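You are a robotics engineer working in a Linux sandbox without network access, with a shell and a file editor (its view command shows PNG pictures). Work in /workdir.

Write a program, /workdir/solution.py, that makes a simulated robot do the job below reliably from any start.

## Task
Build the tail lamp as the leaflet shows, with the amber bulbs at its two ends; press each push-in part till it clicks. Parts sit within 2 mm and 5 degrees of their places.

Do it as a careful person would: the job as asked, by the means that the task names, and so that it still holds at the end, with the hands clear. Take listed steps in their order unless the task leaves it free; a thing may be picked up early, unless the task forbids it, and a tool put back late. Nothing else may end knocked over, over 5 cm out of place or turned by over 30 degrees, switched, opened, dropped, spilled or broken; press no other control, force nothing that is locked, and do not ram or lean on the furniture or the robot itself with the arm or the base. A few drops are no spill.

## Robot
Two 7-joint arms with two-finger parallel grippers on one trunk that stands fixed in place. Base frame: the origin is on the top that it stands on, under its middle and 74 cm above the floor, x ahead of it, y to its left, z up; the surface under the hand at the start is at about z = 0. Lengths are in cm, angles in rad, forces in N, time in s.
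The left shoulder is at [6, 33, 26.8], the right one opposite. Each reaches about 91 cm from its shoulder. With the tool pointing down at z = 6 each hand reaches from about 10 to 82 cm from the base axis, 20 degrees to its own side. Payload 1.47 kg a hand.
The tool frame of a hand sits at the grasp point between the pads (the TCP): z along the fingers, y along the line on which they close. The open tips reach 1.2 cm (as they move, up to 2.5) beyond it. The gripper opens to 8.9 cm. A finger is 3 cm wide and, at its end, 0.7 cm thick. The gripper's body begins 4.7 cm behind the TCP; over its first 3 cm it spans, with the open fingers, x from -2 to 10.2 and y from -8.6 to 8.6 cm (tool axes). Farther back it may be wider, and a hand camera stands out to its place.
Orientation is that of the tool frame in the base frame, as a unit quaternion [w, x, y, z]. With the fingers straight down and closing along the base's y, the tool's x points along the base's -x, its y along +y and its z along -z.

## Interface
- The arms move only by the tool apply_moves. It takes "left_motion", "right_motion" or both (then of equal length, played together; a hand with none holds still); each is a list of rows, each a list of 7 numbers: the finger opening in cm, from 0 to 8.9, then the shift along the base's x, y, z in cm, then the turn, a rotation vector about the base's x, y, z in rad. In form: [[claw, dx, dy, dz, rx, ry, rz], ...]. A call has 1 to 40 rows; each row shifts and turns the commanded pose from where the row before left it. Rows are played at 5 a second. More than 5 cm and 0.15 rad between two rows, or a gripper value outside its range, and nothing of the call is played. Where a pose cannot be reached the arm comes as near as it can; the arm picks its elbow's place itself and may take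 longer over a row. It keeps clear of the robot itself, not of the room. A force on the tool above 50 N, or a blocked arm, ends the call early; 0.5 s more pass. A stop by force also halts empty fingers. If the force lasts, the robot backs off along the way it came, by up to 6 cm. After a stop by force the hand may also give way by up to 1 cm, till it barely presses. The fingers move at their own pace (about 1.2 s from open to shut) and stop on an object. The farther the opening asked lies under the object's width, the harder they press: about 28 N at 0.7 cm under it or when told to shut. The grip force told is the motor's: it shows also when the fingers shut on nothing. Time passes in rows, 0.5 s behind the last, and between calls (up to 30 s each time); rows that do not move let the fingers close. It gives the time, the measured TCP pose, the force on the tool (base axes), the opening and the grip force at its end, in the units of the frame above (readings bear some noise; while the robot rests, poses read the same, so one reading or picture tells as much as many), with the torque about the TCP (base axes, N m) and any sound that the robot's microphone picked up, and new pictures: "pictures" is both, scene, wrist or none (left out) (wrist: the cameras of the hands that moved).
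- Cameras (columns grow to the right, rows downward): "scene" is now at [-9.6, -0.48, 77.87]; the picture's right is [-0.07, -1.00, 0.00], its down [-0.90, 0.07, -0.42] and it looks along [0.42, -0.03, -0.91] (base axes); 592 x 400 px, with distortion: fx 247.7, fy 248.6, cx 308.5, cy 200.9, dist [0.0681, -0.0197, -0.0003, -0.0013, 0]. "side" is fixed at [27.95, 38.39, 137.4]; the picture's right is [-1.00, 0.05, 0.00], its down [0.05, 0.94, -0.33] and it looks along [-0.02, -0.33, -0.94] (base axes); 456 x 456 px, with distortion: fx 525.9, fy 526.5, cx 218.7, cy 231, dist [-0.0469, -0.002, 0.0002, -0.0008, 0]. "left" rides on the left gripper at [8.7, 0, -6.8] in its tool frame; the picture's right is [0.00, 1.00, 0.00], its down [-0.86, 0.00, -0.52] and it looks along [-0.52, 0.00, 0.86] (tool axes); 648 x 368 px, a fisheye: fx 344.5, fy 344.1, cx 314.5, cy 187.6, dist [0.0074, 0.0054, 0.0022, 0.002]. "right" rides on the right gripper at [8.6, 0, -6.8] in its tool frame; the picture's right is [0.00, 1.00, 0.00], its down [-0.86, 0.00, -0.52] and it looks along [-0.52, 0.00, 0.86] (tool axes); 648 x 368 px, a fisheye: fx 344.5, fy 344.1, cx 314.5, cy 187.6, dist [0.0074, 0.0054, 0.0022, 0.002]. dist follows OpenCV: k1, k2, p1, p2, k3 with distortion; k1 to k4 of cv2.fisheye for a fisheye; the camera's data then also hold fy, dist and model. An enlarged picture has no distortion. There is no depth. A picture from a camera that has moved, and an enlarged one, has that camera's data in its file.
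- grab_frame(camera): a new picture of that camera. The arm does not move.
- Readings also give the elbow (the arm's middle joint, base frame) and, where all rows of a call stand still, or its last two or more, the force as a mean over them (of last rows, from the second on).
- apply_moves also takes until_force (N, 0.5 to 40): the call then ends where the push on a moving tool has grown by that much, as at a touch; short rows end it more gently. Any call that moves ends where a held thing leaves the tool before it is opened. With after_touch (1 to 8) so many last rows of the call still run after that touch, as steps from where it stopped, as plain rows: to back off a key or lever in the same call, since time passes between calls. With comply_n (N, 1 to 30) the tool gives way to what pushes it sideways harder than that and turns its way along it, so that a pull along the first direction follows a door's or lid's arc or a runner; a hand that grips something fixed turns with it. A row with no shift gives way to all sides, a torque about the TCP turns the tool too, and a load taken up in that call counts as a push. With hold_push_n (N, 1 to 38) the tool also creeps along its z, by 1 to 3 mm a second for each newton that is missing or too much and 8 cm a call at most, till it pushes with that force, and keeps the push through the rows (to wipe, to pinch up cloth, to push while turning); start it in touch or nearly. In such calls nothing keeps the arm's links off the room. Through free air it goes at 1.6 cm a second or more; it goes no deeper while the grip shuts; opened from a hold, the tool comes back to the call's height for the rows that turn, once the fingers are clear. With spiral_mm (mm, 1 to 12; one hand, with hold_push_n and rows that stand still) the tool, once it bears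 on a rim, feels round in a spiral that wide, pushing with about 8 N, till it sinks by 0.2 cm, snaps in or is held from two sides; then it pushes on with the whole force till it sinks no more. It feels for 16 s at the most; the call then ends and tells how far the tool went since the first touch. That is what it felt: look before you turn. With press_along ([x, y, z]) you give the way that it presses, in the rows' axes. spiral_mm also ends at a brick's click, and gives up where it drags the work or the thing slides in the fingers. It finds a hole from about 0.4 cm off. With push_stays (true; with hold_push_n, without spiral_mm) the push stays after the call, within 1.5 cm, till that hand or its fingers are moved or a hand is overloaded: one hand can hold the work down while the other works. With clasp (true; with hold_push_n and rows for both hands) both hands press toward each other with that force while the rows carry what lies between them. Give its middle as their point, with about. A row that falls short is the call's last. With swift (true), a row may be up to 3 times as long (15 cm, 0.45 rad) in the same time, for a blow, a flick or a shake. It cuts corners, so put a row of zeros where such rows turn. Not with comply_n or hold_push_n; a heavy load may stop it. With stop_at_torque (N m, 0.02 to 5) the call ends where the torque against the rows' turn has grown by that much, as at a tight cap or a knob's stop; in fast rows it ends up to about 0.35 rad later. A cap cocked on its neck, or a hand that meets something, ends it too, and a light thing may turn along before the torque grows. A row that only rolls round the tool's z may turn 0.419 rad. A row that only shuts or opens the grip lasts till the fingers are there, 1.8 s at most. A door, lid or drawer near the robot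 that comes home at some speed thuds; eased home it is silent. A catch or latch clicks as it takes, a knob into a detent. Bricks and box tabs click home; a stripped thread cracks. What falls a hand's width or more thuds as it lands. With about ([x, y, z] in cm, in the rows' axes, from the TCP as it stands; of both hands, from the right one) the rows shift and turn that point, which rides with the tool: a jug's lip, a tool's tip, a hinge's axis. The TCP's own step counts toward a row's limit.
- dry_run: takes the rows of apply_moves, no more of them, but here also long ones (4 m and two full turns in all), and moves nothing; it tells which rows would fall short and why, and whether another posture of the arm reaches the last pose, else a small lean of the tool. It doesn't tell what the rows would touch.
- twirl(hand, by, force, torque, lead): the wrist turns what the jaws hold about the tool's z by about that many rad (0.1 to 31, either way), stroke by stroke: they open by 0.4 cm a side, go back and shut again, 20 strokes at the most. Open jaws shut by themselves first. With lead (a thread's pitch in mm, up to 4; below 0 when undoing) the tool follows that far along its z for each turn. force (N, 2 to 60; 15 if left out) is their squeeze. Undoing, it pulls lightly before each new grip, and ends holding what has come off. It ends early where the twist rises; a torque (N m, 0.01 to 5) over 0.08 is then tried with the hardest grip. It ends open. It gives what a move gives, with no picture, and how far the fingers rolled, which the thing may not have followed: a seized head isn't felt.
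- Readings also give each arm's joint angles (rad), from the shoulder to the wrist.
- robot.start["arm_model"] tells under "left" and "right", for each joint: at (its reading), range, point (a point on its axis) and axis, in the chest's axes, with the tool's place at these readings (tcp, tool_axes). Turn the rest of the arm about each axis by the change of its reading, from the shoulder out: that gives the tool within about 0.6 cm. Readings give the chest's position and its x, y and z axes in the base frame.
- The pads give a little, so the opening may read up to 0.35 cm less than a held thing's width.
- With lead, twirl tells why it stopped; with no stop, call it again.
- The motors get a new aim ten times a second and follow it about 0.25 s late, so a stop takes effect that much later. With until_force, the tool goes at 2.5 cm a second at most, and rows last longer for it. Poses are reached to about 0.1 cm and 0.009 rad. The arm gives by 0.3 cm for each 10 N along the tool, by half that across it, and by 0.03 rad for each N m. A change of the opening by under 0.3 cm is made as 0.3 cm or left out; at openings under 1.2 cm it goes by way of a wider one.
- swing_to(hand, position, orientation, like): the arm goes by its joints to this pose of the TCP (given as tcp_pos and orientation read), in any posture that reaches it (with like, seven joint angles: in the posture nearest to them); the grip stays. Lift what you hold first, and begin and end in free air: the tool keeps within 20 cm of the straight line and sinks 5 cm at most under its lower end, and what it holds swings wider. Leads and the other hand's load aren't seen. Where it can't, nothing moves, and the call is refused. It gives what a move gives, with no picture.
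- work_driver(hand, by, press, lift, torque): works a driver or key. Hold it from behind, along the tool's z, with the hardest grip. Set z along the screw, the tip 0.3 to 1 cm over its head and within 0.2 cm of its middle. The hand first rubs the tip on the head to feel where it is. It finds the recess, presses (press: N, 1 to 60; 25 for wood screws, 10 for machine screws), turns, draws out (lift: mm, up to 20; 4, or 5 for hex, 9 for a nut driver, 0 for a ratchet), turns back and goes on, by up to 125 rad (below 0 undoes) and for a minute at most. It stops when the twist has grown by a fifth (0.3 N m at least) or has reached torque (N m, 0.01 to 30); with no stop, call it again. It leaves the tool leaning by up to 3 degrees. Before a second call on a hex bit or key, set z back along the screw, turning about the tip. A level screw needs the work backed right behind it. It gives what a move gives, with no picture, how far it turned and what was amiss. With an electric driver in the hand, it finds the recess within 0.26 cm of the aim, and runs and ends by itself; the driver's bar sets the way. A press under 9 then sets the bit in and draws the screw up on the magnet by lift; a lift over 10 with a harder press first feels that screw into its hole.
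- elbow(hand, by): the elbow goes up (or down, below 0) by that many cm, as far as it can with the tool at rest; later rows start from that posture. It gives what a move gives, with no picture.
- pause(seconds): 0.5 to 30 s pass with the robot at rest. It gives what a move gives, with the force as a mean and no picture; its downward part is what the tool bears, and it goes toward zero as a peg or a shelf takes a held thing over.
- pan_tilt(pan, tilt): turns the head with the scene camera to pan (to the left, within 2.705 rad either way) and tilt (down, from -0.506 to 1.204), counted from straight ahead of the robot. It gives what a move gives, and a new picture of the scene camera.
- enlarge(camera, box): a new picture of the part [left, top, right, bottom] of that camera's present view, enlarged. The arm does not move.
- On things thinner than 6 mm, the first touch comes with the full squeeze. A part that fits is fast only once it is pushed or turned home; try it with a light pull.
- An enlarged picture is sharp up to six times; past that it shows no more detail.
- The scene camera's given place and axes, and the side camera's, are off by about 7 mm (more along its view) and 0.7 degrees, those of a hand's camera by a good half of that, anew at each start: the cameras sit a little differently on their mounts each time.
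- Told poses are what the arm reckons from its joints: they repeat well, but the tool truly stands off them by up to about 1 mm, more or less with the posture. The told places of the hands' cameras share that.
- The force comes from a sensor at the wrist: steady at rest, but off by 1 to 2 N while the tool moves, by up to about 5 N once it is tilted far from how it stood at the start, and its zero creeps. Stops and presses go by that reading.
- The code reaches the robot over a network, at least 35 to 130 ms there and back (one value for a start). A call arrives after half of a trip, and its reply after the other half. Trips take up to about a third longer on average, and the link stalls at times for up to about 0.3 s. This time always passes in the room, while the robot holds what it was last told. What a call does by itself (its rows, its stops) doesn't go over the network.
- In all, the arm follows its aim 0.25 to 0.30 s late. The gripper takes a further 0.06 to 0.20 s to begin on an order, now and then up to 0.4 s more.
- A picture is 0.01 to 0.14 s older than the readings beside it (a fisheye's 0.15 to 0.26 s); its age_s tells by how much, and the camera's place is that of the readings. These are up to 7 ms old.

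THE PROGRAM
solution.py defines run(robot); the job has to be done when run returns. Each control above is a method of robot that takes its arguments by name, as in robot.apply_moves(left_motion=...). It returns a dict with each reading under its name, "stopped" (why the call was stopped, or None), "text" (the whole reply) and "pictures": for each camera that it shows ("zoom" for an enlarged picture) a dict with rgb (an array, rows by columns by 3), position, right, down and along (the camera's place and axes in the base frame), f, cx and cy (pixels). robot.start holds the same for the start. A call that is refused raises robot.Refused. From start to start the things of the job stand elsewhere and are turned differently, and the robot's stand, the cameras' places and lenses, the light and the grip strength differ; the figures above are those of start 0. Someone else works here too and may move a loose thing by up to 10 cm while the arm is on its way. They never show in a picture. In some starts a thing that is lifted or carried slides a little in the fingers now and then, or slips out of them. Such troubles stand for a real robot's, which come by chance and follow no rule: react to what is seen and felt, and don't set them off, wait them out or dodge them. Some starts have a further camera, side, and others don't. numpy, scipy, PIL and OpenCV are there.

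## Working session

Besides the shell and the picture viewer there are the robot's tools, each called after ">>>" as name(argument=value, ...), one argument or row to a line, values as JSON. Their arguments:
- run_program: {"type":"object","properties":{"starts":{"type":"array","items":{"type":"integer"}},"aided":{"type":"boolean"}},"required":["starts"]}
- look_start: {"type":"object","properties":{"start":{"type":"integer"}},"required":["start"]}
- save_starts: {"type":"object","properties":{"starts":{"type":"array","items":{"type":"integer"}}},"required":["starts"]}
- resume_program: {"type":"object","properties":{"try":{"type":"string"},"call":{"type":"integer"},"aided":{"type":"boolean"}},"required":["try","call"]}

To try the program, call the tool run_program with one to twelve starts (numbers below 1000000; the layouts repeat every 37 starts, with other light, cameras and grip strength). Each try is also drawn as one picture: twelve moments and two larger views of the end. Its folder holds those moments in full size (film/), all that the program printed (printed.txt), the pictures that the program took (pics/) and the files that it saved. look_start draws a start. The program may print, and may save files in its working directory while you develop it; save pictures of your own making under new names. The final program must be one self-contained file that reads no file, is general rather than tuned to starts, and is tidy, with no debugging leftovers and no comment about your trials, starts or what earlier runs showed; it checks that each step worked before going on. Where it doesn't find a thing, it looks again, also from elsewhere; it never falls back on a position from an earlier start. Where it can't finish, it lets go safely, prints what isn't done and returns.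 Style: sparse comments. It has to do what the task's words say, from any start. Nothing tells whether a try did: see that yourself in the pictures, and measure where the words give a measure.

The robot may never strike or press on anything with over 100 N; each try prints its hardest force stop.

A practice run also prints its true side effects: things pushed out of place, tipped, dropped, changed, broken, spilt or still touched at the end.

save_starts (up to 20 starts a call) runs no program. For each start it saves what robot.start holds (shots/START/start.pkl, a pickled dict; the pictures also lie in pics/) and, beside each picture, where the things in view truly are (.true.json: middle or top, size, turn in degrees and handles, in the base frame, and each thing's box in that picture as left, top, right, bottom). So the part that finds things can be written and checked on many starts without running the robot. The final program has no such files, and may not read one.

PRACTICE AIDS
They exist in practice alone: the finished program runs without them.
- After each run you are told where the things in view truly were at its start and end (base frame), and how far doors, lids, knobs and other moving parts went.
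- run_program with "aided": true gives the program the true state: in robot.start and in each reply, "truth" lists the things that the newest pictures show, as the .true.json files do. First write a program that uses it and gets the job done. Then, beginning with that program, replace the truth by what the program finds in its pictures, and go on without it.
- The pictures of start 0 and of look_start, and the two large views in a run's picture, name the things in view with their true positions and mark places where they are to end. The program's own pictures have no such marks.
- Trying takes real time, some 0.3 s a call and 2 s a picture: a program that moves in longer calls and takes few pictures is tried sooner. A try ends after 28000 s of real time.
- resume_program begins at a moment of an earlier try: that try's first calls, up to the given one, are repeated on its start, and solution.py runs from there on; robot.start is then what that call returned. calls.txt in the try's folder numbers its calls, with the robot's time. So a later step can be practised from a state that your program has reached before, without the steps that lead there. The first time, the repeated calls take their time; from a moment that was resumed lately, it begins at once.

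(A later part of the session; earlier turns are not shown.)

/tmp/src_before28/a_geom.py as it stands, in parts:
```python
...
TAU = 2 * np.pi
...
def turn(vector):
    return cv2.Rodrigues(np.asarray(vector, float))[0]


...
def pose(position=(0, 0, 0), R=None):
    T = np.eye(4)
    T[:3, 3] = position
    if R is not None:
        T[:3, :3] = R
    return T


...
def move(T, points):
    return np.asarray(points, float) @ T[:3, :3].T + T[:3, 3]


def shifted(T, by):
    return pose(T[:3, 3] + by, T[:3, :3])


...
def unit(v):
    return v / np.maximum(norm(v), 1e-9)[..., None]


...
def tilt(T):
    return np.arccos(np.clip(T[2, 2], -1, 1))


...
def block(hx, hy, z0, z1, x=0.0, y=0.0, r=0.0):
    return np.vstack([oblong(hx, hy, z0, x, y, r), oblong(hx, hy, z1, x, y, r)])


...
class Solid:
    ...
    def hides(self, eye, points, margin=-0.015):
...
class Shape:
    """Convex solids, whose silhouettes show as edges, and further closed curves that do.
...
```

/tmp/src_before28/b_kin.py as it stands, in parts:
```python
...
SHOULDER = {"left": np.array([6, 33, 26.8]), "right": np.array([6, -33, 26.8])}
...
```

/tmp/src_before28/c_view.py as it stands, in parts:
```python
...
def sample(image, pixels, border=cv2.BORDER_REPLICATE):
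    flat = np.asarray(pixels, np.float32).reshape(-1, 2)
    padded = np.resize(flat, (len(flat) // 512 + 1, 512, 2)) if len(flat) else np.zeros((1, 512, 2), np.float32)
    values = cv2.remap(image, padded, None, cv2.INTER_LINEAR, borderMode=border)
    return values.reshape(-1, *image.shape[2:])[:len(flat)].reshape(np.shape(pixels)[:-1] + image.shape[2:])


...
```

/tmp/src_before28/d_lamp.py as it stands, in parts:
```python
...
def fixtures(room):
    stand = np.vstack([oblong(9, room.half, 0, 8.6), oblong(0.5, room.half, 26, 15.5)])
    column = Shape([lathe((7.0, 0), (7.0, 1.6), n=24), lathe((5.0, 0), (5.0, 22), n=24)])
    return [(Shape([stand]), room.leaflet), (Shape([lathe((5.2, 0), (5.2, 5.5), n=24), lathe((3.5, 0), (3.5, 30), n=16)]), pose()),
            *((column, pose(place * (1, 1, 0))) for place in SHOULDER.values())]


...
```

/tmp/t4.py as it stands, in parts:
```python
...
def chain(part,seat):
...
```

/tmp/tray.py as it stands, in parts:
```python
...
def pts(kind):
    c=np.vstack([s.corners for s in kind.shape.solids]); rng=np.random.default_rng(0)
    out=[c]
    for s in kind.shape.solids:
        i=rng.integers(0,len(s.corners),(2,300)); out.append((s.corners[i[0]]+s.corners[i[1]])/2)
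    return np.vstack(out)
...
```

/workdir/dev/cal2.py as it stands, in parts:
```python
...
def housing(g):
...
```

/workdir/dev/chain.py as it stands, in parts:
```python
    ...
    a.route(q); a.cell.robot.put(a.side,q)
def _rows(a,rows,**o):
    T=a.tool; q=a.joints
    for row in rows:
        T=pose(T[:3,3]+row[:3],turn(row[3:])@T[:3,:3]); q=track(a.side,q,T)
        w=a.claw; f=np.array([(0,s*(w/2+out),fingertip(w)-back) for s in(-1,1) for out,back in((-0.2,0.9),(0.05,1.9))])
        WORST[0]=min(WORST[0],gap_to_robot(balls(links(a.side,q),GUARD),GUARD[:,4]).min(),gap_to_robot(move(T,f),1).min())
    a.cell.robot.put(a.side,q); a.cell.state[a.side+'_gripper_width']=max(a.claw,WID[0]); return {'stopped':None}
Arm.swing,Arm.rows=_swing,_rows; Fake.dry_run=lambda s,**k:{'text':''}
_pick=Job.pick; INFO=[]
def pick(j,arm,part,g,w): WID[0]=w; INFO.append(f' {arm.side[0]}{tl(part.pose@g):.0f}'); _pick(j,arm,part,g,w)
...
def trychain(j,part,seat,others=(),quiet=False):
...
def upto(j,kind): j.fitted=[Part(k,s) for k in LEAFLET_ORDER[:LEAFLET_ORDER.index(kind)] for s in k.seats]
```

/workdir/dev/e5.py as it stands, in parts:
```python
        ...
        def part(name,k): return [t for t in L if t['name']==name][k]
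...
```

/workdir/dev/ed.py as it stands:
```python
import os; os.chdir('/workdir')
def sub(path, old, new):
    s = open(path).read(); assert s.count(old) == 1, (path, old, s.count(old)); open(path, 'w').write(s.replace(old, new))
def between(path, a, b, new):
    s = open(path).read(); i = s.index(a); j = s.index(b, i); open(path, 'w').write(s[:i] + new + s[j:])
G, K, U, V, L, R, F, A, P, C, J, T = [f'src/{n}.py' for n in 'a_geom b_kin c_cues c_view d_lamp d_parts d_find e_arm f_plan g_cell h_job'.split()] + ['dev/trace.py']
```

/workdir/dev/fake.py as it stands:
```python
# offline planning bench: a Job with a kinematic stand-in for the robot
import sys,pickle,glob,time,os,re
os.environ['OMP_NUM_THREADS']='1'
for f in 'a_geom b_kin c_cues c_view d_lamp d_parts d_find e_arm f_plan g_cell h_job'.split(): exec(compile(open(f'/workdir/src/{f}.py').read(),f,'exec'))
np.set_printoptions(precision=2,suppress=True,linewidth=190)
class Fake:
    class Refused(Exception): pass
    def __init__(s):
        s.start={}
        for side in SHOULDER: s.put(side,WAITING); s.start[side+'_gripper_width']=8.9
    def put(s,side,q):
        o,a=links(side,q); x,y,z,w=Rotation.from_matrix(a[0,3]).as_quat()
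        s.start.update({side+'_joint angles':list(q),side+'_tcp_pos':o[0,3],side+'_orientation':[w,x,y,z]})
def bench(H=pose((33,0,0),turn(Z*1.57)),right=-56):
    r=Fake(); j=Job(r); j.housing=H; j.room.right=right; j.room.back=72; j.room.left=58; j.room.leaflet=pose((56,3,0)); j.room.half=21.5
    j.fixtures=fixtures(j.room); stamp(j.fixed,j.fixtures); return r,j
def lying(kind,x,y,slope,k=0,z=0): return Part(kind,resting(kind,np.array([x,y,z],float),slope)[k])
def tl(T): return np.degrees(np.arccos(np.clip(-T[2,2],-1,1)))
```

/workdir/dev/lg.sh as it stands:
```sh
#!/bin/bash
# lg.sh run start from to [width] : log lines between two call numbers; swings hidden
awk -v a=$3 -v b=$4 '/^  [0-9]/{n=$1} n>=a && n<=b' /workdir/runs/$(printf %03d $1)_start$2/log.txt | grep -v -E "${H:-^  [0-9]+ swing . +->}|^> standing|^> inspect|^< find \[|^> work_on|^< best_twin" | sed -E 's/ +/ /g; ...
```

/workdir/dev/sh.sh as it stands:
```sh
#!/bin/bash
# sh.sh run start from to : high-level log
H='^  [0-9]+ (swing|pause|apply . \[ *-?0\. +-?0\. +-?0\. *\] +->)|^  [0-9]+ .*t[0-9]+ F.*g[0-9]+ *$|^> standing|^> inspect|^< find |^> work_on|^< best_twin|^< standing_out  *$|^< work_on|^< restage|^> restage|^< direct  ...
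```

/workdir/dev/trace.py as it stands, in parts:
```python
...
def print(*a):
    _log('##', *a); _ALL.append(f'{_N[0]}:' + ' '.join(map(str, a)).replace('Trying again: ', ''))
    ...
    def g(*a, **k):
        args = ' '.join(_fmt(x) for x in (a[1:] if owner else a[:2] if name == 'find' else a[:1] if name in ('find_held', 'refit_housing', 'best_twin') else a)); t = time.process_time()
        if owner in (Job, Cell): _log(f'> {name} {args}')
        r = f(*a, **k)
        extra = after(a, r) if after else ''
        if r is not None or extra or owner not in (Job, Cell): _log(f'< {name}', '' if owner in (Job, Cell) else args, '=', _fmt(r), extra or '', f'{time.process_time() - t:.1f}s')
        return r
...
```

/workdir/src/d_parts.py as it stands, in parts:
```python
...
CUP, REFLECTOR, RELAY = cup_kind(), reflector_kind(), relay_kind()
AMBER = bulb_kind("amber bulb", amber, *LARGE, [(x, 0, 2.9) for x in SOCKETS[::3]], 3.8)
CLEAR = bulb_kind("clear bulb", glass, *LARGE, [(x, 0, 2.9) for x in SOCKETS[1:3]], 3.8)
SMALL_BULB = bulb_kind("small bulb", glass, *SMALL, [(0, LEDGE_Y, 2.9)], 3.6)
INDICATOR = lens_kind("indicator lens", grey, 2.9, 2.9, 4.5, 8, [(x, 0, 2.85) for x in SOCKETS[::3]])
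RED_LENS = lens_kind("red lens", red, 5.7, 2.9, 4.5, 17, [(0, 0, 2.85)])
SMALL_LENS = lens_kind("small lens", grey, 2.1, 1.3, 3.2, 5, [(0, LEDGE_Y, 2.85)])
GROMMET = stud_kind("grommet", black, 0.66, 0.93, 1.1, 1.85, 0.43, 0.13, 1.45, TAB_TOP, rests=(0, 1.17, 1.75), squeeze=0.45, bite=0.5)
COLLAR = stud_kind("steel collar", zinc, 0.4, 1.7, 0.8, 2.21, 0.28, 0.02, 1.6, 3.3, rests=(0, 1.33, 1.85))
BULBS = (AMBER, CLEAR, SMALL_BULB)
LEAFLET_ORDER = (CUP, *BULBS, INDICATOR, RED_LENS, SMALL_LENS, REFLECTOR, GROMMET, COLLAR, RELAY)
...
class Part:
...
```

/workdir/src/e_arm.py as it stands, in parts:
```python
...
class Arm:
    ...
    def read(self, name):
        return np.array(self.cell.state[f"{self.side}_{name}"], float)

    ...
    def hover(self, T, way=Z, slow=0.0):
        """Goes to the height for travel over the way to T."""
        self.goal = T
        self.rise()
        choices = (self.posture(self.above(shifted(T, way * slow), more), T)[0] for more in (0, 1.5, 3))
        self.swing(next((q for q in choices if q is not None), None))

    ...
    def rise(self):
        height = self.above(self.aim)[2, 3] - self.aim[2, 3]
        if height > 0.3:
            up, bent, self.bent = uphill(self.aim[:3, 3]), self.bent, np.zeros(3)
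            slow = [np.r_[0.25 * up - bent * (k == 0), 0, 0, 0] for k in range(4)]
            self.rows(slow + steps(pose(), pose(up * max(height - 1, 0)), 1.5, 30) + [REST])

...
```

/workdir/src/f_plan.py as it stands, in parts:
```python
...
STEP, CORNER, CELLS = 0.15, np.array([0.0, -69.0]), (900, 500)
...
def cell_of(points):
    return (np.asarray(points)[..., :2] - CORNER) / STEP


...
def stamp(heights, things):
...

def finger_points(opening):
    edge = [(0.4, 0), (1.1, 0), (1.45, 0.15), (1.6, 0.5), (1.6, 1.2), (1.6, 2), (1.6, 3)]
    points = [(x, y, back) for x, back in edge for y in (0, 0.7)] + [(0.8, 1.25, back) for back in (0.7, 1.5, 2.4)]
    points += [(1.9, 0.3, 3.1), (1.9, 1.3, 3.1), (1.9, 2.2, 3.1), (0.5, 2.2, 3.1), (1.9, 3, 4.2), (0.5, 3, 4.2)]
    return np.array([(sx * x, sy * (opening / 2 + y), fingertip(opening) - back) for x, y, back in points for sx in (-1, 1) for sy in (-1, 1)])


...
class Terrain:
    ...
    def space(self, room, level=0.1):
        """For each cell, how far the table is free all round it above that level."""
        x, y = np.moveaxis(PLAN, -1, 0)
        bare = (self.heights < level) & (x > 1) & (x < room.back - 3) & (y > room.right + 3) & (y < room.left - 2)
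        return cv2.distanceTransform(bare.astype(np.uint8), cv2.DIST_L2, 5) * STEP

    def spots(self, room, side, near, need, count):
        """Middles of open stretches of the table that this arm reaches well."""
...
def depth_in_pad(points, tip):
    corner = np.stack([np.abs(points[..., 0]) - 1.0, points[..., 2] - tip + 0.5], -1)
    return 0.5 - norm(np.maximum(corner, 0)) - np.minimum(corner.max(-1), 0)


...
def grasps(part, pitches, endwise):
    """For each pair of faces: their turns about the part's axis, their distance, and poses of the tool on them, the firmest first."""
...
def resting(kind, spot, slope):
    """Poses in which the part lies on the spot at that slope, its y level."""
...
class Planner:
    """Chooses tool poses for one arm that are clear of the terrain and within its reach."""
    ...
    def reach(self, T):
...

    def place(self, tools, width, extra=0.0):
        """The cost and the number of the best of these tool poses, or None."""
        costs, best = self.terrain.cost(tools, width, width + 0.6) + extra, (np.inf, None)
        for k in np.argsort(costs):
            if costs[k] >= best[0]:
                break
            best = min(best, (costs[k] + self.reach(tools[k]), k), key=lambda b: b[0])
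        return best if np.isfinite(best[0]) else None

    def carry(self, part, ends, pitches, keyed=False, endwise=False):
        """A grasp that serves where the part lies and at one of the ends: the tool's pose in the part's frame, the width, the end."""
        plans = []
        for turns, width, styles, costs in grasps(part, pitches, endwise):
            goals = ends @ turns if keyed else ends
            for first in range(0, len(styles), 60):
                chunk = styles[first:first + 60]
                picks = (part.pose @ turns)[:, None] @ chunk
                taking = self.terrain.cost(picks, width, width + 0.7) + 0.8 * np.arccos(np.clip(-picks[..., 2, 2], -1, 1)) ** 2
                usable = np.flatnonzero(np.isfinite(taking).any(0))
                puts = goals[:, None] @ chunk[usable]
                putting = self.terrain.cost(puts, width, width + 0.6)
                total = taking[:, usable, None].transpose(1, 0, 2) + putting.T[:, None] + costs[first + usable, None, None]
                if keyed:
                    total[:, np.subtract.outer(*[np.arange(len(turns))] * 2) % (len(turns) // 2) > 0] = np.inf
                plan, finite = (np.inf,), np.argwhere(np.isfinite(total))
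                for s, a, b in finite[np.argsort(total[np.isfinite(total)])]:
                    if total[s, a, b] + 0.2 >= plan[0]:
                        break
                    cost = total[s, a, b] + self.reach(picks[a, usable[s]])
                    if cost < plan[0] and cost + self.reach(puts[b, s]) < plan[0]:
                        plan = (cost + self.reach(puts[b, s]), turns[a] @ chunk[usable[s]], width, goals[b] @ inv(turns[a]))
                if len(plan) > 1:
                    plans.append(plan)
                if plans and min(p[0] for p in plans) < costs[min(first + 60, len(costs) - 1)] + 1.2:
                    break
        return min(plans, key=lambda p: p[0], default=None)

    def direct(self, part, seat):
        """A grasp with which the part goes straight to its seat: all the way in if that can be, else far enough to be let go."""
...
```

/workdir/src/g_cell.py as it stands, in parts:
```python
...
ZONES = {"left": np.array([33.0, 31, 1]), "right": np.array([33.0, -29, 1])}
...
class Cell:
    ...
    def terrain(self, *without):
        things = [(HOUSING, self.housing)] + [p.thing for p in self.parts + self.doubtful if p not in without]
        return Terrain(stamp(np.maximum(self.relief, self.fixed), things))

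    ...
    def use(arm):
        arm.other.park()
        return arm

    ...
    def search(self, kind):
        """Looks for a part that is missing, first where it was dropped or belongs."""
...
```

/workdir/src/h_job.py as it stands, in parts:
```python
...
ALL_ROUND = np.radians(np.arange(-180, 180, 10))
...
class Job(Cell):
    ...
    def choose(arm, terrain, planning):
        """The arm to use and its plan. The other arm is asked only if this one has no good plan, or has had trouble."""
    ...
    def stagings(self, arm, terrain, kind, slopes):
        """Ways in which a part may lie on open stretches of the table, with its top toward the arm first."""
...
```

```bash
cd /workdir && cat > /tmp/t13.py <<'E'
exec(open('/tmp/tray.py').read())
seed=int(sys.argv[1]); rng=np.random.default_rng(seed); n=0; good=0; t0=time.time()
NAMES=dict(s=(SMALL_BULB,[TAU/4]),a=(AMBER,[TAU/4]),c=(COLLAR,[1.33]),g=(GROMMET,[1.17,np.pi]),r=(RELAY,[TAU/4]),f=(REFLECTOR,[.65,np.pi]))
while n<int(sys.argv[2]):
    kind,slopes=NAMES[rng.choice(list(sys.argv[3]))]
    r,j=bench(pose((rng.uniform(25,41),rng.uniform(-6,6),0),turn(Z*rng.uniform(-3.14,3.14)))); upto(j,kind)
    j.room.leaflet=pose((j.housing[0,3]+rng.uniform(19,24),3,0)); j.fixtures=fixtures(j.room); j.fixed[:]=0; stamp(j.fixed,j.fixtures)
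    j.relief=np.roll(r3,int(rng.uniform(-5,3)/STEP),1).copy(); dx=rng.uniform(-5,3)
    stamp(j.relief,[(Shape([block(10,11,0,.9,41+dx,-32)]),pose())])
    others=[]
    if LEAFLET_ORDER.index(kind)<4: others=[Part(RED_LENS,pose((46+dx,-27,.9),turn(Z*1.57))),Part(INDICATOR,pose((36+dx,-26,.9))),Part(INDICATOR,pose((37+dx,-37,.9))),Part(SMALL_LENS,pose((46+dx,-40,.9)))]
    s=1 if kind.side=='left' else -1
    x,y=rng.uniform(18,55),s*rng.uniform(12,48)
    z=float(sample(j.relief,cell_of([[x,y]]))[0])
    p=lying(kind,0,0,rng.choice(slopes),0,z); p.pose=pose((x,y,0),turn(Z*rng.uniform(0,TAU)))@p.pose; j.loose=others
    c=move(p.pose,pts(kind))
    if z>1 or (c[:,2]-sample(j.terrain().heights,cell_of(c))).min()<-.05: continue
    n+=1; good+=trychain(j,p,kind.seats[rng.integers(len(kind.seats))],others,quiet=len(sys.argv)<5)
print(good,'of',n,'%.0fs'%(time.time()-t0))
E
(python /tmp/t13.py 1 10 s v > /tmp/o1 &  python /tmp/t13.py 2 10 s v > /tmp/o2; wait); cat /tmp/o1 /tmp/o2 | sed 's/small bulb//; s/  */ /g' | cut -c1-200
```

```text
Traceback (most recent call last):
  File "/tmp/t13.py", line 18, in <module>
    n+=1; good+=trychain(j,p,kind.seats[rng.integers(len(kind.seats))],others,quiet=len(sys.argv)<5)
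                ~~~~~~~~^^^^^^^^^^^^^^^^^^^^^^^^^^^^^^^^^^^^^^^^^^^^^^^^^^^^^^^^^^^^^^^^^^^^^^^^^^^^
  File "<string>", line 42, in trychain
  File "h_job", line 116, in restage
  File "<string>", line 26, in pick
  File "h_job", line 32, in pick
  File "e_arm", line 47, in squeezing
  File "e_arm", line 35, in read
KeyError: 'left_grip_force'
Traceback (most recent call last):
  File "/tmp/t13.py", line 18, in <module>
    n+=1; good+=trychain(j,p,kind.seats[rng.integers(len(kind.seats))],others,quiet=len(sys.argv)<5)
                ~~~~~~~~^^^^^^^^^^^^^^^^^^^^^^^^^^^^^^^^^^^^^^^^^^^^^^^^^^^^^^^^^^^^^^^^^^^^^^^^^^^^
  File "<string>", line 42, in trychain
  File "h_job", line 116, in restage
  File "<string>", line 26, in pick
  File "h_job", line 32, in pick
  File "e_arm", line 47, in squeezing
  File "e_arm", line 35, in read
KeyError: 'left_grip_force'
```

```bash
cd /workdir && sed -i "s/s.start\[side+'_gripper_width'\]=8.9/s.start[side+'_gripper_width']=8.9; s.start[side+'_grip_force']=20/" dev/fake.py && (python /tmp/t13.py 1 10 s v > /tmp/o1 2>&1 &  python /tmp/t13.py 2 10 s v > /tmp/o2 2>&1; wait); cat /tmp/o1 /tmp/o2 | sed 's/small bulb//; s/  */ /g' | cut -c1-170
```

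```text
 [48.6 26.7 1.5] t90 y-162: l0/0>[48. 2.]t90 l60/30>[48. 2.]t0 l0 DIRECT gap 9.0 14s
 [34.8 16.8 0.6] t90 y145: r0/0>[35. -9.]t90 r0/0>[ 39. -15.]t90 r60/30>[35. -9.]t0 l0 DIRECT gap 9.0 23s
 [53.6 38.1 0.6] t90 y-165: l0/0>[42. 7.]t90 l0/0>[42. 7.]t90 r0/0>[ 42. -15.]t90 l0/0>[42. 7.]t90 l0/0>[42. 7.]t90 r0/0>[42. -8.]t90 l0/0>[42. 7.]t90 gap 9.0 68s
 [46.7 34.1 1.5] t90 y-30: l0/0>[36. 9.]t90 l0/0>[24. 12.]t90 l60/30>[31. 13.]t0 l0 DIRECT gap 6.8 23s
 [39.9 21.4 1.5] t90 y-58: r10/10>[ 22. -13.]t90 r60/30>[ 29. -15.]t0 r0 DIRECT gap 6.7 15s
 [28.1 12.3 0.6] t90 y-128: r0/0>[41. 1.]t90 l60/30>[31. 13.]t0 l0 DIRECT gap 9.0 13s
 [53.7 17.4 0.6] t90 y174: r60/30>[24. -3.]t0 l0 DIRECT gap 9.0 9s
 [48.6 43.9 0.6] t90 y-122: l0/0>[27. 8.]t90 l60/30>[36. 14.]t0 l0 DIRECT gap 9.0 13s
 [24.1 25.5 1.5] t90 y114: !the small bulb does not lie as it was seen !the small bulb does not lie as it was seen !the small bulb does not lie as it was seen !the small 
 [21.9 34.8 1.5] t90 y137: r0/0>[ 23. -11.]t90 r60/30>[42. 9.]t0 l0 DIRECT gap 2.0 20s
8 of 10 285s
 [41.4 46.8 0.6] t90 y-114: l0/0>[24. 9.]t90 l60/30>[34. 48.]t0 l0 DIRECT gap 0.9 15s
 [29.8 45.3 0.6] t90 y170: l0/0>[44. 14.]t90 l60/30>[40. 9.]t0 l0 DIRECT gap 6.0 14s
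 [49.4 35.2 1.5] t90 y146: l0/0>[34. 13.]t90 l60/30>[34. 13.]t0 l0 DIRECT gap 7.3 15s
 [34.9 44.3 0.6] t90 y-59: l0/0>[45. 5.]t90 l0/0>[45. 5.]t90 r0/0>[ 41. -15.]t90 l0/0>[45. 5.]t90 l0/0>[45. 5.]t90 r0/0>[42. -8.]t90 l0/0>[45. 5.]t90 gap 9.0 70s
 [24.4 18.5 0.6] t90 y-143: l60/30>[39. -6.]t0 l0 DIRECT gap 0.6 3s
 [51.4 43.2 0.6] t90 y-74: l20/20>[25. 14.]t90 r0/0>[ 40. -12.]t90 r0/0>[ 33. -13.]t90 l0/0>[32. 16.]t90 r0/0>[ 40. -12.]t90 r0/0>[ 40. -12.]t90 l0/0>[32. 16.]t90 gap 9.0
 [53.8 13.6 0.6] t90 y-42: r0/0>[27. -9.]t90 l60/30>[24. 1.]t0 l0 DIRECT gap 2.0 12s
 [18.1 44.6 0.6] t90 y-118: l20/20>[48. 1.]t90 l0/0>[48. 1.]t90 l60/30>[48. 1.]t0 l0 DIRECT gap 5.8 25s
 [43.6 44.1 0.6] t90 y87: l0/0>[43. -6.]t90 l0/0>[43. -6.]t90 l0/0>[24. 14.]t90 r0/0>[ 39. -12.]t90 r0/0>[ 39. -12.]t90 l0/0>[43. -6.]t90 r0/0>[ 39. -12.]t90 gap 5.7 73s
 [43.1 29.8 1.5] t90 y-31: l0/0>[23. 9.]t90 l60/30>[46. 14.]t0 l0 DIRECT gap 8.5 18s
7 of 10 317s
```

```bash
cd /workdir && python - <<'E'
s=open('/tmp/t13.py').read()
s=s.replace("    n+=1; good+=trychain","    n+=1; seat=kind.seats[rng.integers(len(kind.seats))]; yield j,p,seat,others\n#")
head,body=s.split("while n<int(sys.argv[2]):")
body=body.replace("list(sys.argv[3])","list(names)").split("\n#")[0]
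open('/tmp/scenes.py','w').write("exec(open('/tmp/tray.py').read())\n"+head.split('\n')[2]+"\ndef scenes(seed,count,names):\n  rng=np.random.default_rng(seed); n=0\n  while n<count:"+body+"\n")
open('/tmp/t13.py','w').write("""exec(open('/tmp/scenes.py').read())
t0=time.time(); res=[trychain(j,p,seat,others,quiet=len(sys.argv)<5) for j,p,seat,others in scenes(int(sys.argv[1]),int(sys.argv[2]),sys.argv[3])]
print(sum(res),'of',len(res),'%.0fs'%(time.time()-t0))
""")
E
cat > /tmp/t14.py <<'E'
exec(open('/tmp/scenes.py').read())
S=list(scenes(2,10,'s')); ims=[]
r,j0=bench(); p0=lying(SMALL_BULB,35,25,TAU/4,6); styles=[]
for turns,width,st,costs in grasps(p0,np.radians(np.arange(-180,180,5)),False):
    terr=Terrain(np.zeros(CELLS,np.float32))
    a=np.isfinite(terr.cost((p0.pose@turns)[:,None]@st,width,width+.7)); b=np.isfinite(terr.cost(pose((35,25,0))@st,width,width+.6))
    for t,k in np.argwhere(a&b): styles.append((round(tl(p0.pose@turns[t]@st[k])),t,turns[t]@st[k],costs[k]))
print(sorted({(a,int(t)) for a,t,_,_ in styles}))
best={}
for a,t,G,c in styles:
    if abs((p0.pose@G)[2,1])<.01 and (a,t) not in best: best[a,t]=G
Gs=np.array(list(best.values())); print([(k[0],(p0.pose@G)[2,0].round(2)) for k,G in best.items()])
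for j,p,seat,others in (S[3],S[5],S[8]):
    j.loose=others; terr=j.terrain(); space=terr.space(j.room)
    im=cv2.applyColorMap(np.clip(terr.heights*35,0,255).astype(np.uint8),cv2.COLORMAP_BONE); im=np.ascontiguousarray(im)
    for side,col in (('left',(0,255,0)),('right',(0,128,255))):
        pl=Planner(j.arms[side],terr)
        for x in range(10,62,4):
            for y in range(-50,54,4):
                c=cell_of([x,y])
                if sample(space,c[None])[0]<2.5: continue
                ends=resting(SMALL_BULB,np.array([x,y,0.]),TAU/4)[:12] if np.allclose(resting(SMALL_BULB,np.array([35,25,0.]),TAU/4)[6],p0.pose) else None
                cost=terr.cost(ends[:,None]@Gs,1.12,1.82)
                for e,row in zip(ends,cost):
                    if any(np.isfinite(pl.reach(e@Gs[k])) for k in np.flatnonzero(np.isfinite(row))):
                        cv2.line(im,tuple(c.astype(int)),tuple((c+12*e[:2,2]).astype(int)),col,1)
    for side in SHOULDER:
        for s in terr.spots(j.room,side,(ZONES[side]+j.housing[:3,3])/2,3.8,4): cv2.circle(im,tuple(cell_of(s).astype(int)),6,(0,0,255),2)
    ims.append(im[60:860,:440])
cv2.imwrite('pics/m.png',np.hstack(ims))
E
time python /tmp/t14.py
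```

```text
[(50, 12), (55, 12), (60, 12), (65, 12)]
[(60, np.float64(0.87)), (55, np.float64(0.82)), (50, np.float64(0.77)), (65, np.float64(0.91))]
real	0m56.799s
user	0m56.409s
sys	0m0.289s
```

View /workdir/pics/m.png

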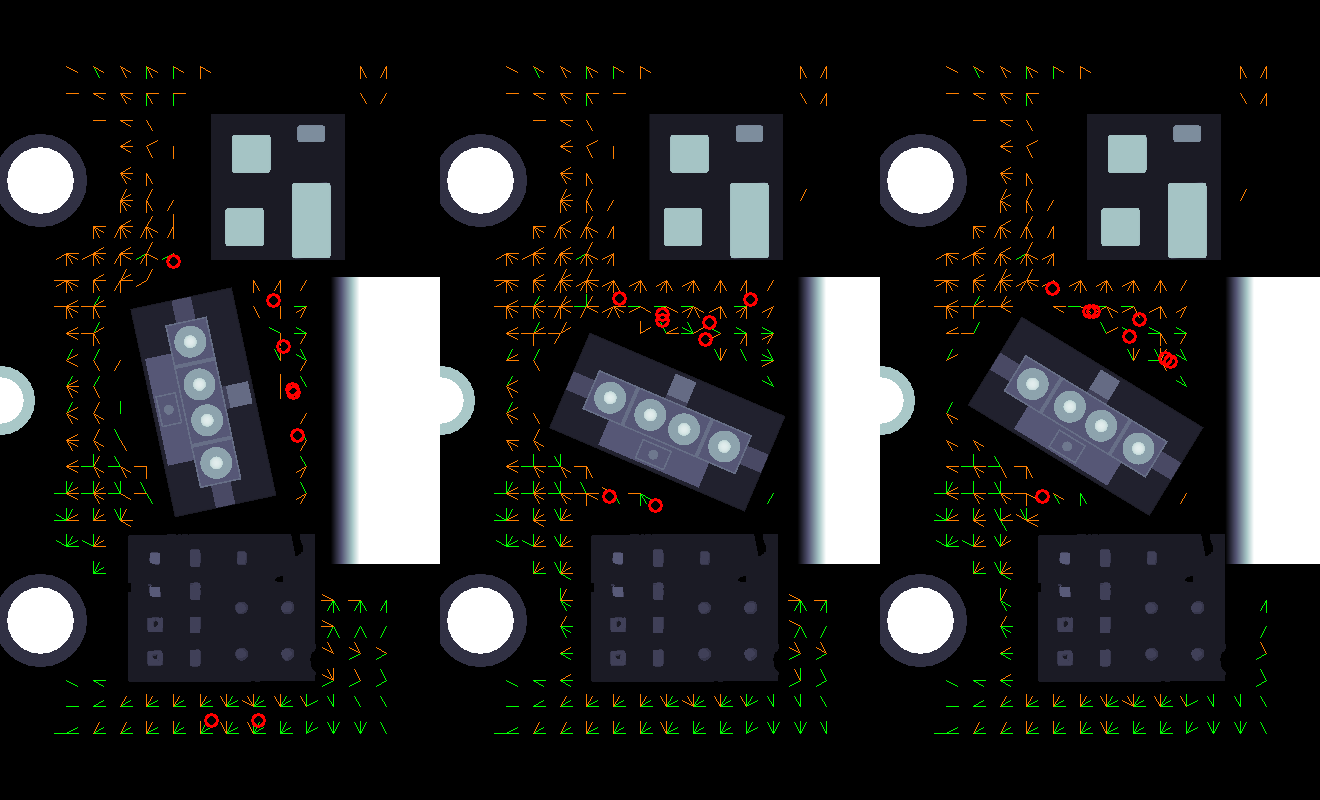

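```bash
cd /workdir && python - <<'E'
exec(open('dev/ed.py').read())
between(J,"        for slope in slopes:\n            for spot in terrain.spots","    def put_aside","""        spots = terrain.spots(self.room, arm.side, near, kind.shape.radius + 2.5, 10)
        for slope in slopes:
            shares = 6 if 0 < slope < 3 else 1
            for some, share in product((spots[:5], spots[5:]), range(shares)):
                for spot in some:
                    ends = resting(kind, spot, slope)
                    toward = ends[:, :3, 2] @ unit((SHOULDER[arm.side] - spot) * (1, 1, 0))
                    yield np.array_split(ends[np.argsort(-toward)], shares)[share]

""")
between(J,"        kind = part.kind\n        slopes = [s for s in (*kind.rests","        arm, plan = self.choose(arm, terrain, lambda planner: staging(planner, slopes, False))","""        kind, terrain = part.kind, self.terrain(part)
        slopes = [s for s in (*kind.rests, np.pi) if -0.35 < tilt(part.pose) - s < 1.8] or kind.rests[:1]
        lying = [s for s in kind.rests if s and abs(tilt(part.pose) - s) < 0.5]

        def leads_on(planner, staged):
            steeper = [s for s in kind.rests if 0.1 < tilt(staged.pose) - s < 1.8]
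            return (any(planner.carry(staged, resting(kind, staged.middle * (1, 1, 0), s), ALL_ROUND) for s in steeper)
                    or planner.direct(staged, self.housing @ seat))

        def staging(planner, slopes, endwise):
            plans, next_planners = [], (planner, Planner(planner.arm.other, terrain))
            for ends in self.stagings(planner.arm, terrain, kind, slopes):
                plan = planner.carry(part, ends, ALL_ROUND, endwise=endwise)
                if plan:
                    useful = seat is None or any(leads_on(p, Part(kind, plan[3])) for p in next_planners)
                    plans.append((plan[0] + 2 * tilt(plan[3]) + (0 if useful else self.random.uniform(20, 25)), *plan[1:]))
                    if sum(1 if p[0] < 20 else 0.08 for p in plans) > 2.5:
                        break
            return min(plans, key=lambda p: p[0], default=None)

""")
E
sed -i 's/^def _rows(a,rows,\*\*o):/def _rows(a,rows,**o):\n    if "hold_push_n" in o: rows=rows/' dev/chain.py
(python /tmp/t13.py 1 10 s v > /tmp/o1 2>&1 &  python /tmp/t13.py 2 10 s v > /tmp/o2 2>&1; wait); cat /tmp/o1 /tmp/o2 | sed 's/small bulb//; s/  */ /g' | cut -c1-150
```

```text
Still running in the background as job /tmp/bash_jobs.1000/61b657d0d612 (pid 12783).
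```

```bash
cat /tmp/o1 /tmp/o2 | sed 's/small bulb//; s/  */ /g' | cut -c1-150
```

```text
 [48.6 26.7 1.5] t90 y-162: l0/0>[44. -3.]t90 l60/30>[44. -3.]t0 l0 DIRECT gap 9.0 39s
 [34.8 16.8 0.6] t90 y145: l0/0>[29. 48.]t90 l60/30>[26. 16.]t0 l0 DIRECT gap 7.0 52s
 [53.6 38.1 0.6] t90 y-165: l0/0>[31. 48.]t90 l60/30>[42. 14.]t0 l0 DIRECT gap 8.1 46s
 [46.7 34.1 1.5] t90 y-30: l0/0>[43. 8.]t90 r60/30>[36. 8.]t0 l0 DIRECT gap 9.0 43s
 [39.9 21.4 1.5] t90 y-58: r10/10>[ 22. -13.]t90 r60/30>[ 29. -15.]t0 r0 DIRECT gap 6.7 54s
 [28.1 12.3 0.6] t90 y-128: r0/0>[43. 8.]t90 l60/30>[31. 13.]t0 l0 DIRECT gap 9.0 25s
 [53.7 17.4 0.6] t90 y174: r60/30>[24. -3.]t0 l0 DIRECT gap 9.0 18s
 [48.6 43.9 0.6] t90 y-122: l0/0>[36. 14.]t90 r60/30>[ 42. -15.]t0 r0 DIRECT gap 7.1 35s
 [41.4 46.8 0.6] t90 y-114: l0/0>[24. 9.]t90 l60/30>[34. 48.]t0 l0 DIRECT gap 0.9 32s
 [29.8 45.3 0.6] t90 y170: l0/0>[47. 8.]t90 r60/30>[47. -2.]t0 l0 DIRECT gap 6.0 54s
 [49.4 35.2 1.5] t90 y146: l0/0>[34. 13.]t90 r60/30>[ 45. -15.]t0 r0 DIRECT gap 7.6 42s
 [34.9 44.3 0.6] t90 y-59: l0/0>[32. 48.]t90 l60/30>[45. 5.]t0 l0 DIRECT gap 9.0 44s
 [24.4 18.5 0.6] t90 y-143: l60/30>[39. -6.]t0 l0 DIRECT gap 0.6 3s
 [51.4 43.2 0.6] t90 y-74: l20/20>[33. 48.]t90 l60/30>[32. 16.]t0 l0 DIRECT gap 9.0 52s
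 [53.8 13.6 0.6] t90 y-42: l0/0>[26. -6.]t90 r60/30>[25. -2.]t0 l0 DIRECT gap 7.6 29s
 [18.1 44.6 0.6] t90 y-118: l20/20>[21. 7.]t90 r60/30>[44. -9.]t0 l0 DIRECT gap 1.8 63s
 [43.6 44.1 0.6] t90 y87: l0/0>[32. 48.]t90 l60/30>[24. 14.]t0 l0 DIRECT gap 6.9 57s
 [43.1 29.8 1.5] t90 y-31: l0/0>[46. 14.]t90 l60/30>[46. 14.]t0 l0 DIRECT gap 9.0 72s
10 of 10 450s
```

```bash
cd /workdir && pkill -f t13.py; python - <<'E'
exec(open('dev/ed.py').read())
sub(P,"""                taking = self.terrain.cost(picks, width, width + 0.7) + 0.8 * np.arccos(np.clip(-picks[..., 2, 2], -1, 1)) ** 2
                usable = np.flatnonzero(np.isfinite(taking).any(0))
""","""                taking = self.taking(picks, width)
                usable = np.flatnonzero(np.isfinite(taking).any(0))
                if not len(usable):
                    continue
""")
sub(P,"    def place(self, tools, width, extra=0.0):","""    def taking(self, tools, width):
        key = hash(tools.tobytes())
        if key not in self.known:
            self.known[key] = self.terrain.cost(tools, width, width + 0.7) + 0.8 * np.arccos(np.clip(-tools[..., 2, 2], -1, 1)) ** 2
        return self.known[key]

    def place(self, tools, width, extra=0.0):""")
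E
python - <<'E'
s=open('/workdir/dev/chain.py').read()
s=s.replace('\n    if "hold_push_n" in o: rows=rows','')
s=s.replace("_pick=Job.pick;","""_shove=Job.shove
def shove(j,arm,part):
    terrain=j.terrain(); arm,plan=j.choose(arm,j.terrain(part),lambda pl:pl.shove(part,terrain))
    if plan: j.use(arm).rise(); arm.claw=0; arm.hover(plan[0]); part.pose=shifted(part.pose,.7*plan[1]); INFO.append(' top' if plan[2] else ' side')
    return bool(plan)
Job.shove=shove
_pick=Job.pick;""")
open('/workdir/dev/chain.py','w').write(s)
E
cat > /tmp/t15.py <<'E'
exec(open('/tmp/scenes.py').read())
import cProfile,pstats
S=list(scenes(1,10,'s')); pr=cProfile.Profile(); pr.enable()
for j,p,seat,others in (S[1],S[8]): trychain(j,p,seat,others)
pr.disable(); st=pstats.Stats(pr); st.sort_stats('cumtime')
for f,(cc,nc,tt,ct,_) in sorted(st.stats.items(),key=lambda x:-x[1][3])[:16]: print(f[2],nc,round(ct,1),end='; ')
E
timeout 550 python /tmp/t15.py
```

```text
small bulb [34.8 16.8  0.6] t90 y145: l0/0>[29. 48.]t90 l60/30>[26. 16.]t0 l0 DIRECT gap 7.0 47s
small bulb [24.1 25.5  1.5] t90 y114: top shove[-0.1  0.5] side shove[-2.4  0. ] r40/40>[42. -1.]t90 l60/30>[42.  0.]t0 l0 DIRECT gap 6.1 38s
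trychain 2 85.4; choose 18 81.8; restage 6 78.2; staging 14 76.9; carry 1107 74.4; <lambda> 10 68.9; <built-in method builtins.any> 4271 50.5; <genexpr> 230 50.5; leads_on 150 50.5; cost 23981 47.3; <genexpr> 294 45.7; taking 50339 36.6; gap 167867 15.5; grasps 2454 14.1; finger_points 52846 13.1; <method 'reduce' of 'numpy.ufunc' objects> 1015131 12.0; 
```

```bash
cd /workdir && head -22 src/a_geom.py; sh dev/sh.sh 31 150 129 296 | sed -E 's/< inspect = \[\w+ \[(V[0-9]+).*\]\] </insp \1 </; s/small bulb//g; s/ s[01]\.[0-9]+>/>/' | grep -v "^< direct" | grep -v "^> pick" | cut -c1-120
```

```text
"""Builds the tail lamp: finds every part by fitting its shape to the pictures, then fits them in the leaflet's order."""
import copy
import re
from itertools import chain, product

import cv2
import numpy as np
from scipy.spatial import ConvexHull
from scipy.spatial.transform import Rotation

X, Y, Z = np.eye(3)
TAU = 2 * np.pi
REST = np.zeros(6)


# ---------------------------------------------------------------- geometry (cm, rad; poses are 4 x 4)

def turn(vector):
    return cv2.Rodrigues(np.asarray(vector, float))[0]


def rotvec(R):
insp V28 < [30.4 37.56 1.47] t89 y81>
> set_down left {[23.19 7.13 2.76] t180 y-120}
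 146 l [0 0 -8.62]  -> [23.18 7.14 2.7 ] t0 F[0.3 0.4 0.8] w1.08 g18 STOP touch 
insp V31 < [23.44 7.53 0.58] t90 y150>
> set_down right {[45.75 -17.63 2.66] t180 y-90}
 168 r [0 0 -8.77]  -> [45.77 -17.65 2.71] t0 F[-0.2 0.1 -0.1] w1.08 g20 STOP touch 
insp V34 < [45.8 -17.44 0.54] t90 y180>
 184 r [0 0 -7.9]  -> [45.75 -19.42 6.05] t60 F[-0.5 0.7 0.5] w1.80 g0 STOP touch 
## Trying again: the hand met something on its way down.
> survey [45.79 -19.49 1 ] 30
insp V41 < [45.8 -17.42 0.58] t87 y178>
> set_down left {[23.51 7.7 2.76] t180 y60}
 217 l [0 0 -8.75]  -> [23.52 7.68 2.75] t0 F[0.7 0.3 0.4] w1.12 g18 STOP touch 
insp V44 < [23.45 7.41 0.54] t91 y150>
> set_down left {[23.51 7.7 2.76] t180 y60}
 237 l [0 0 -8.81]  -> [23.54 7.68 2.79] t0 F[0.5 0.9 0.8] w1.08 g19 STOP touch 
insp V47 < [23.41 7.54 0.56] t90 y151>
> set_down left {[21.9 -1.5 3.11] t150 y-90}
 260 l [0 0 -8.61]  -> [21.88 -1.51 3.01] t30 F[0.6 0.4 0.6] w1.08 g19 STOP touch 
insp V50 < [24.48 4.65 0.58] t90 y146>
< find_held V53 = < [-1.18 0.01 2.43] t150 y-88> moved [-0.06 0.01 -0.12] [-0.02 0 -0.03]
> insert left {[0 -5.3 2.9] t0 y0}
> line_up left {[0 -5.3 2.9] t0 y0} 0
< find_held V54 = < [-1.18 0.01 2.43] t150 y-88> moved [0 0 0] [0 0 0]
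 287 l [0.04 0 -5.85]  -> [42.91 -2.55 6.09] t30 F[0.5 0.5 -0.1] w1.12 g20 STOP touch 
< insert = False
> press left < [40.64 -2.13 4.15] t0 y78> {[0 -5.3 2.9] t0 y0}
 294 l [0 0 -3.31]  -> [40.71 -2.16 7.71] t0 F[0.6 0 0.3] w0.00 g22 STOP touch 
 295 l [0 0 0] hold_push_n=23 -> [40.8 -2.22 7.58] t1 F[-0.2 2.3 20.4] w0.00 g22 HEARD snap 
< press = True
## OK 7
```

```bash
cd /workdir && cat > /tmp/su.py <<'E'
import glob,re,collections
res=collections.defaultdict(list); ins=collections.defaultdict(list)
for d in sorted(glob.glob('/workdir/runs/0[123]*_start*')):
    try: L=open(d+'/log.txt').read().split('\n')
    except: continue
    last=None; pend=None
    for l in L:
        m=re.match(r'> pick \w+ <(.*?) \[.*?\] t(\d+) .*?\{.*?\] t(\d+)',l)
        if m: last=(m[1],int(m[2]),int(m[3])); cur=None
        m=re.match(r'> set_down \w+ \{.*?\] t(\d+)',l)
        if m and last and 'bulb' in last[0] and last[1]>60 and abs((180-int(m[1]))-(180-last[2]))<6 and last[2]>100: pend=last
        m=re.match(r'< inspect .*?\] <(.*?) \[.*?\] t(\d+)',l)
        if m and pend and m[1]==pend[0]: res[pend[0][:5]].append(f'{180-pend[2]}:{m[2]}'); pend=None
        if l.startswith('> insert') and last and 'bulb' in last[0] and last[2]<168: cur=last
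        if last and 'bulb' in last[0] and last[2]<168 and (l.startswith('< work_on = True') or 'does not find' in l or 'cannot be fitted' in l): ins[last[0][:5]].append(f'{d[14:17]}/{180-last[2]}:'+('ok' if 'True' in l else 'FAIL')); last=None
for k,v in res.items(): print('stand',k,' '.join(v))
for k,v in ins.items(): print('insert',k,' '.join(v))
E
python /tmp/su.py
```

```text
stand clear 40:0 40:177 40:177 40:90 30:0 40:3 40:0 50:1 40:0 40:1 40:0 30:0 40:1 60:0
stand amber 40:1 60:0 60:1 60:0 60:1 30:0 40:91 30:0 40:0 40:0 40:1 40:0 60:1 60:1 40:1 50:1 40:0 40:0 60:90 60:0 60:0 40:0 60:0
stand small 30:91 30:0 30:4 30:90 30:0 30:1
insert clear 015/20:FAIL 015/20:FAIL 015/20:FAIL 017/30:FAIL
insert small 017/30:FAIL
```

```bash
cd /workdir && python - <<'E'
exec(open('dev/ed.py').read())
sub(G,"from itertools import","from functools import cache\nfrom itertools import")
sub(P,"def finger_points(opening):","@cache\ndef finger_points(opening):")
E
f() { H='^  [0-9]+ (swing|pause)|^> standing|^> inspect|^< find |^> work_on|^< best_twin|^< standing|^< work_on|^< restage|^> restage|^< direct|^< refit|^< line_up|^   <|^   doubt|^< survey|^> survey|^> make|^< shove' sh dev/lg.sh $1 $2 $3 $4 170 | grep -v -E '^ [0-9]+ . \[[-0-9. ]*\] -> .*g0 *$' | sed -E 's/< inspect = \[\w+ \[(V[0-9]+).*\]\] </insp \1 </; s/steel collar//g; s/ s[01]\.[0-9]+>/>/; s/ F\[[^]]*\]//'; }; f 31 148 472 646 | cut -c1-125
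```

```text
 472 l [0 0 1] -> [37.87 -10.23 10.78] t1 w0.00 g23 
insp V81 < [22.75 23.66 2.23] t1 y-0>
> pick left < [22.75 23.66 2.23] t1 y-0> {[0.24 -0.22 3.82] t170 y138} 1.60
 485 l [0 0 -5.83]  -> [23.06 23.42 4.92] t12 w2.24 g0 
 486 l [0 0 0] -> [23.06 23.41 4.93] t12 w2.01 g28 
## Trying again: the fingers missed the .
insp V88 < [22.76 23.68 2.24] t2 y0>
> pick right < [22.76 23.68 2.24] t2 y0> {[-0.2 0.35 3.85] t180 y-60} 1.60
 516 r [0 0 -5.55]  -> [22.6 23.96 4.93] t2 w2.12 g0 
 517 r [0 0 0] -> [22.55 23.95 4.94] t2 w1.92 g28 
## Trying again: the fingers missed the .
insp V95 < [22.77 23.7 2.22] t1 y0>
> pick right < [22.77 23.7 2.22] t1 y0> {[0.22 -0.33 3.85] t180 y124} 1.60
 549 r [0 0 -5.58]  -> [23.05 23.31 4.92] t1 w2.28 g0 
 550 r [0 0 0] -> [23.01 23.31 4.93] t1 w1.96 g27 
## Trying again: the fingers missed the .
insp V102 < [22.79 23.73 2.25] t3 y0>
> pick right < [22.79 23.73 2.25] t3 y0> {[-0.4 0.03 3.85] t180 y-4} 1.60
 582 r [0 0 -5.56]  -> [22.5 23.74 4.94] t3 w2.31 g0 
 583 r [0 0 0] -> [22.5 23.71 4.96] t3 w1.60 g19 
 584 r [0 0 6.85] -> [22.48 23.76 11.83] t3 w1.60 g18 
< find_held V105 = < [0.4 0.03 2.7 ] t179 y-4> moved [-0.01 0.03 0 ] [0 -0.02 0 ]
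> insert right {[14.3 0 1.6] t0 y0}
> line_up right {[14.3 0 1.6] t0 y0} 0
< find_held V106 = < [0.4 0.03 2.7 ] t179 y-4> moved [0 0 0] [0 0 0]
 591 r [-0.02 -0.1 -6.9 ]  -> [11.75 1.85 4.89] t1 w1.60 g18 STOP touch 
 592 r [0 0 0] hold_push_n=5 -> [11.75 1.86 4.89] t1 w1.60 g18 
< insert = False
> press right < [12.15 1.58 2.7 ] t0 y155> {[14.3 0 1.6] t0 y0}
 595 r [0 0 0] -> [11.68 1.82 10.58] t1 w0.00 g23 
 597 r [0 0 -4.9]  -> [12.18 1.57 5.71] t0 w0.00 g22 
 598 r [0 0 4.9] -> [12.15 1.58 10.61] t0 w0.00 g22 
< press = False
insp V107 < [12.1 1.67 2.16] t7 y0>
> press left < [12.15 1.58 2.7 ] t0 y155> {[14.3 0 1.6] t0 y0}
 612 r [0 0 -4.9]  -> [12.16 1.59 5.65] t0 w0.00 g22 
 613 r [0 0 4.9] -> [12.13 1.59 10.55] t0 w0.00 g23 
< press = False
insp V110 < [12.14 1.54 2.16] t4 y155>
> press left < [12.15 1.58 2.7 ] t0 y155> {[14.3 0 1.6] t0 y0}
 627 r [0 0 -4.9]  -> [12.16 1.57 5.68] t0 w0.00 g23 
 628 r [0 0 4.9] -> [12.16 1.56 10.59] t0 w0.00 g23 
< press = False
insp V113 < [12.15 1.41 2.26] t14 y0>
> pick right < [12.15 1.41 2.26] t14 y0> {[0.17 -0.09 4.2 ] t170 y152} 1.60
 643 r [-0.1 -0.18 -5.57]  -> [12.08 1.98 5.31] t10 w2.28 g0 
 644 r [0 0 0] -> [12.11 2.06 5.44] t10 w0.88 g2 
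## Trying again: the fingers missed the .
```

```bash
cd /workdir && cat > /tmp/su.py <<'E'
import glob,re,collections
out=[]
for d in sorted(glob.glob('/workdir/runs/0[23]*_start*')):
    try: L=open(d+'/log.txt').read().split('\n')
    except: continue
    for i,l in enumerate(L):
        m=re.match(r'> pick \w+ <steel collar \[(.*?)\] t(\d+) .*?\{\[(.*?)\] t(\d+)',l)
        if m and int(m[2])<20 and 2.15<float(m[1].split()[2])<2.35:
            w=[re.search(r' w([\d.]+) g(\d+)',x) for x in L[i:i+14]]; w=[x[1] for x in w if x and int(x[2])>10]
            out.append(f'{d[15:17]}/{d.split("start")[1]}:d{2.21-(float(m[3].split()[2])-2.51):.2f},w{w[0] if w else None}')
print(' '.join(out))
E
python /tmp/su.py
```

```text
22/0:d0.78,w1.64 24/43:d0.73,w1.60 26/74:d0.73,w1.60 31/148:d0.90,w2.01 31/148:d0.87,w1.92 31/148:d0.87,w1.96 31/148:d0.87,w1.60 31/148:d0.52,wNone 31/148:d0.55,w1.60 31/150:d0.52,w1.60 31/150:d0.52,w1.60 31/153:d0.29,wNone 31/155:d0.59,w1.59
```

```bash
cd /workdir && python - <<'E'
exec(open('dev/ed.py').read())
between(P,"        if by_stem:\n            head","        cost = 0.6","""        if by_stem or kind is COLLAR and tilt(part.pose) < 0.3:  # Under the fingers is the head, or a holder that the head hides.
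            bar = Z * (long if by_stem else -long - 0.06) + np.outer(np.linspace(-1, 1, 15), 1.1 * X)
            firm *= depth_in_pad((bar - origin[:, None]) @ R, tip).max(1) < 0
""")
E
for s in 148 150 153 155; do echo == $s; grep -E "^> shove|^> pick|^< inspect|hold_push_n=4|until_force=5|^## " runs/031_start$s/log.txt | awk '/^> shove/{p=3} /^> pick/&&($NF>2.15&&$NF<2.25&&/collar/||$NF==3.80||$NF==2.50||$NF==1.85){p=3} p>0{print; p--}' | sed -E 's/< inspect +=? *\[\w+ \[(V[0-9]+).*\]\] </insp \1 </; s/ +/ /g; s/ s[01]\.[0-9]+>/>/' | cut -c1-150; done
```

```text
== 148
> shove left <steel collar [20.89 35.58 1.53] t74 y-29>
 438 apply l [-3.28 -0.88 0. ] until_force=5 -> [20.69 36.06 3.89] t20 F[ 0. -0.1 0.2] w0.00 g22 
insp V76 <steel collar [18.16 35.5 1. ] t43 y4> 0.9s
== 150
== 153
> shove left <steel collar [44.55 29.11 1.99] t0 y-0>
insp V56 <reflector cup [42.2 35.66 1.79] t0 y0> 1.2s
> pick left <reflector cup [42.2 35.66 1.79] t0 y0> {[-0. -0. 2.8] t180 y-141} 4.80
> shove left <steel collar [32.95 25.09 1.99] t0 y-0>
insp V62 <amber bulb [35.17 32.96 2.96] t1 y90> 1.3s
> pick left <amber bulb [35.17 32.96 2.96] t1 y90> {[ 0. -0. 3.96] t180 y-47} 1.96
== 155
> pick right <clear bulb [24.34 31.58 1.87] t90 y125> {[1.62 1.38 1.9 ] t90 y165} 3.80
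## Trying again: the hand met something on its way down.
insp V24 <clear bulb [ 35.53 -17.53 1.87] t90 y-30> 1.3s
```

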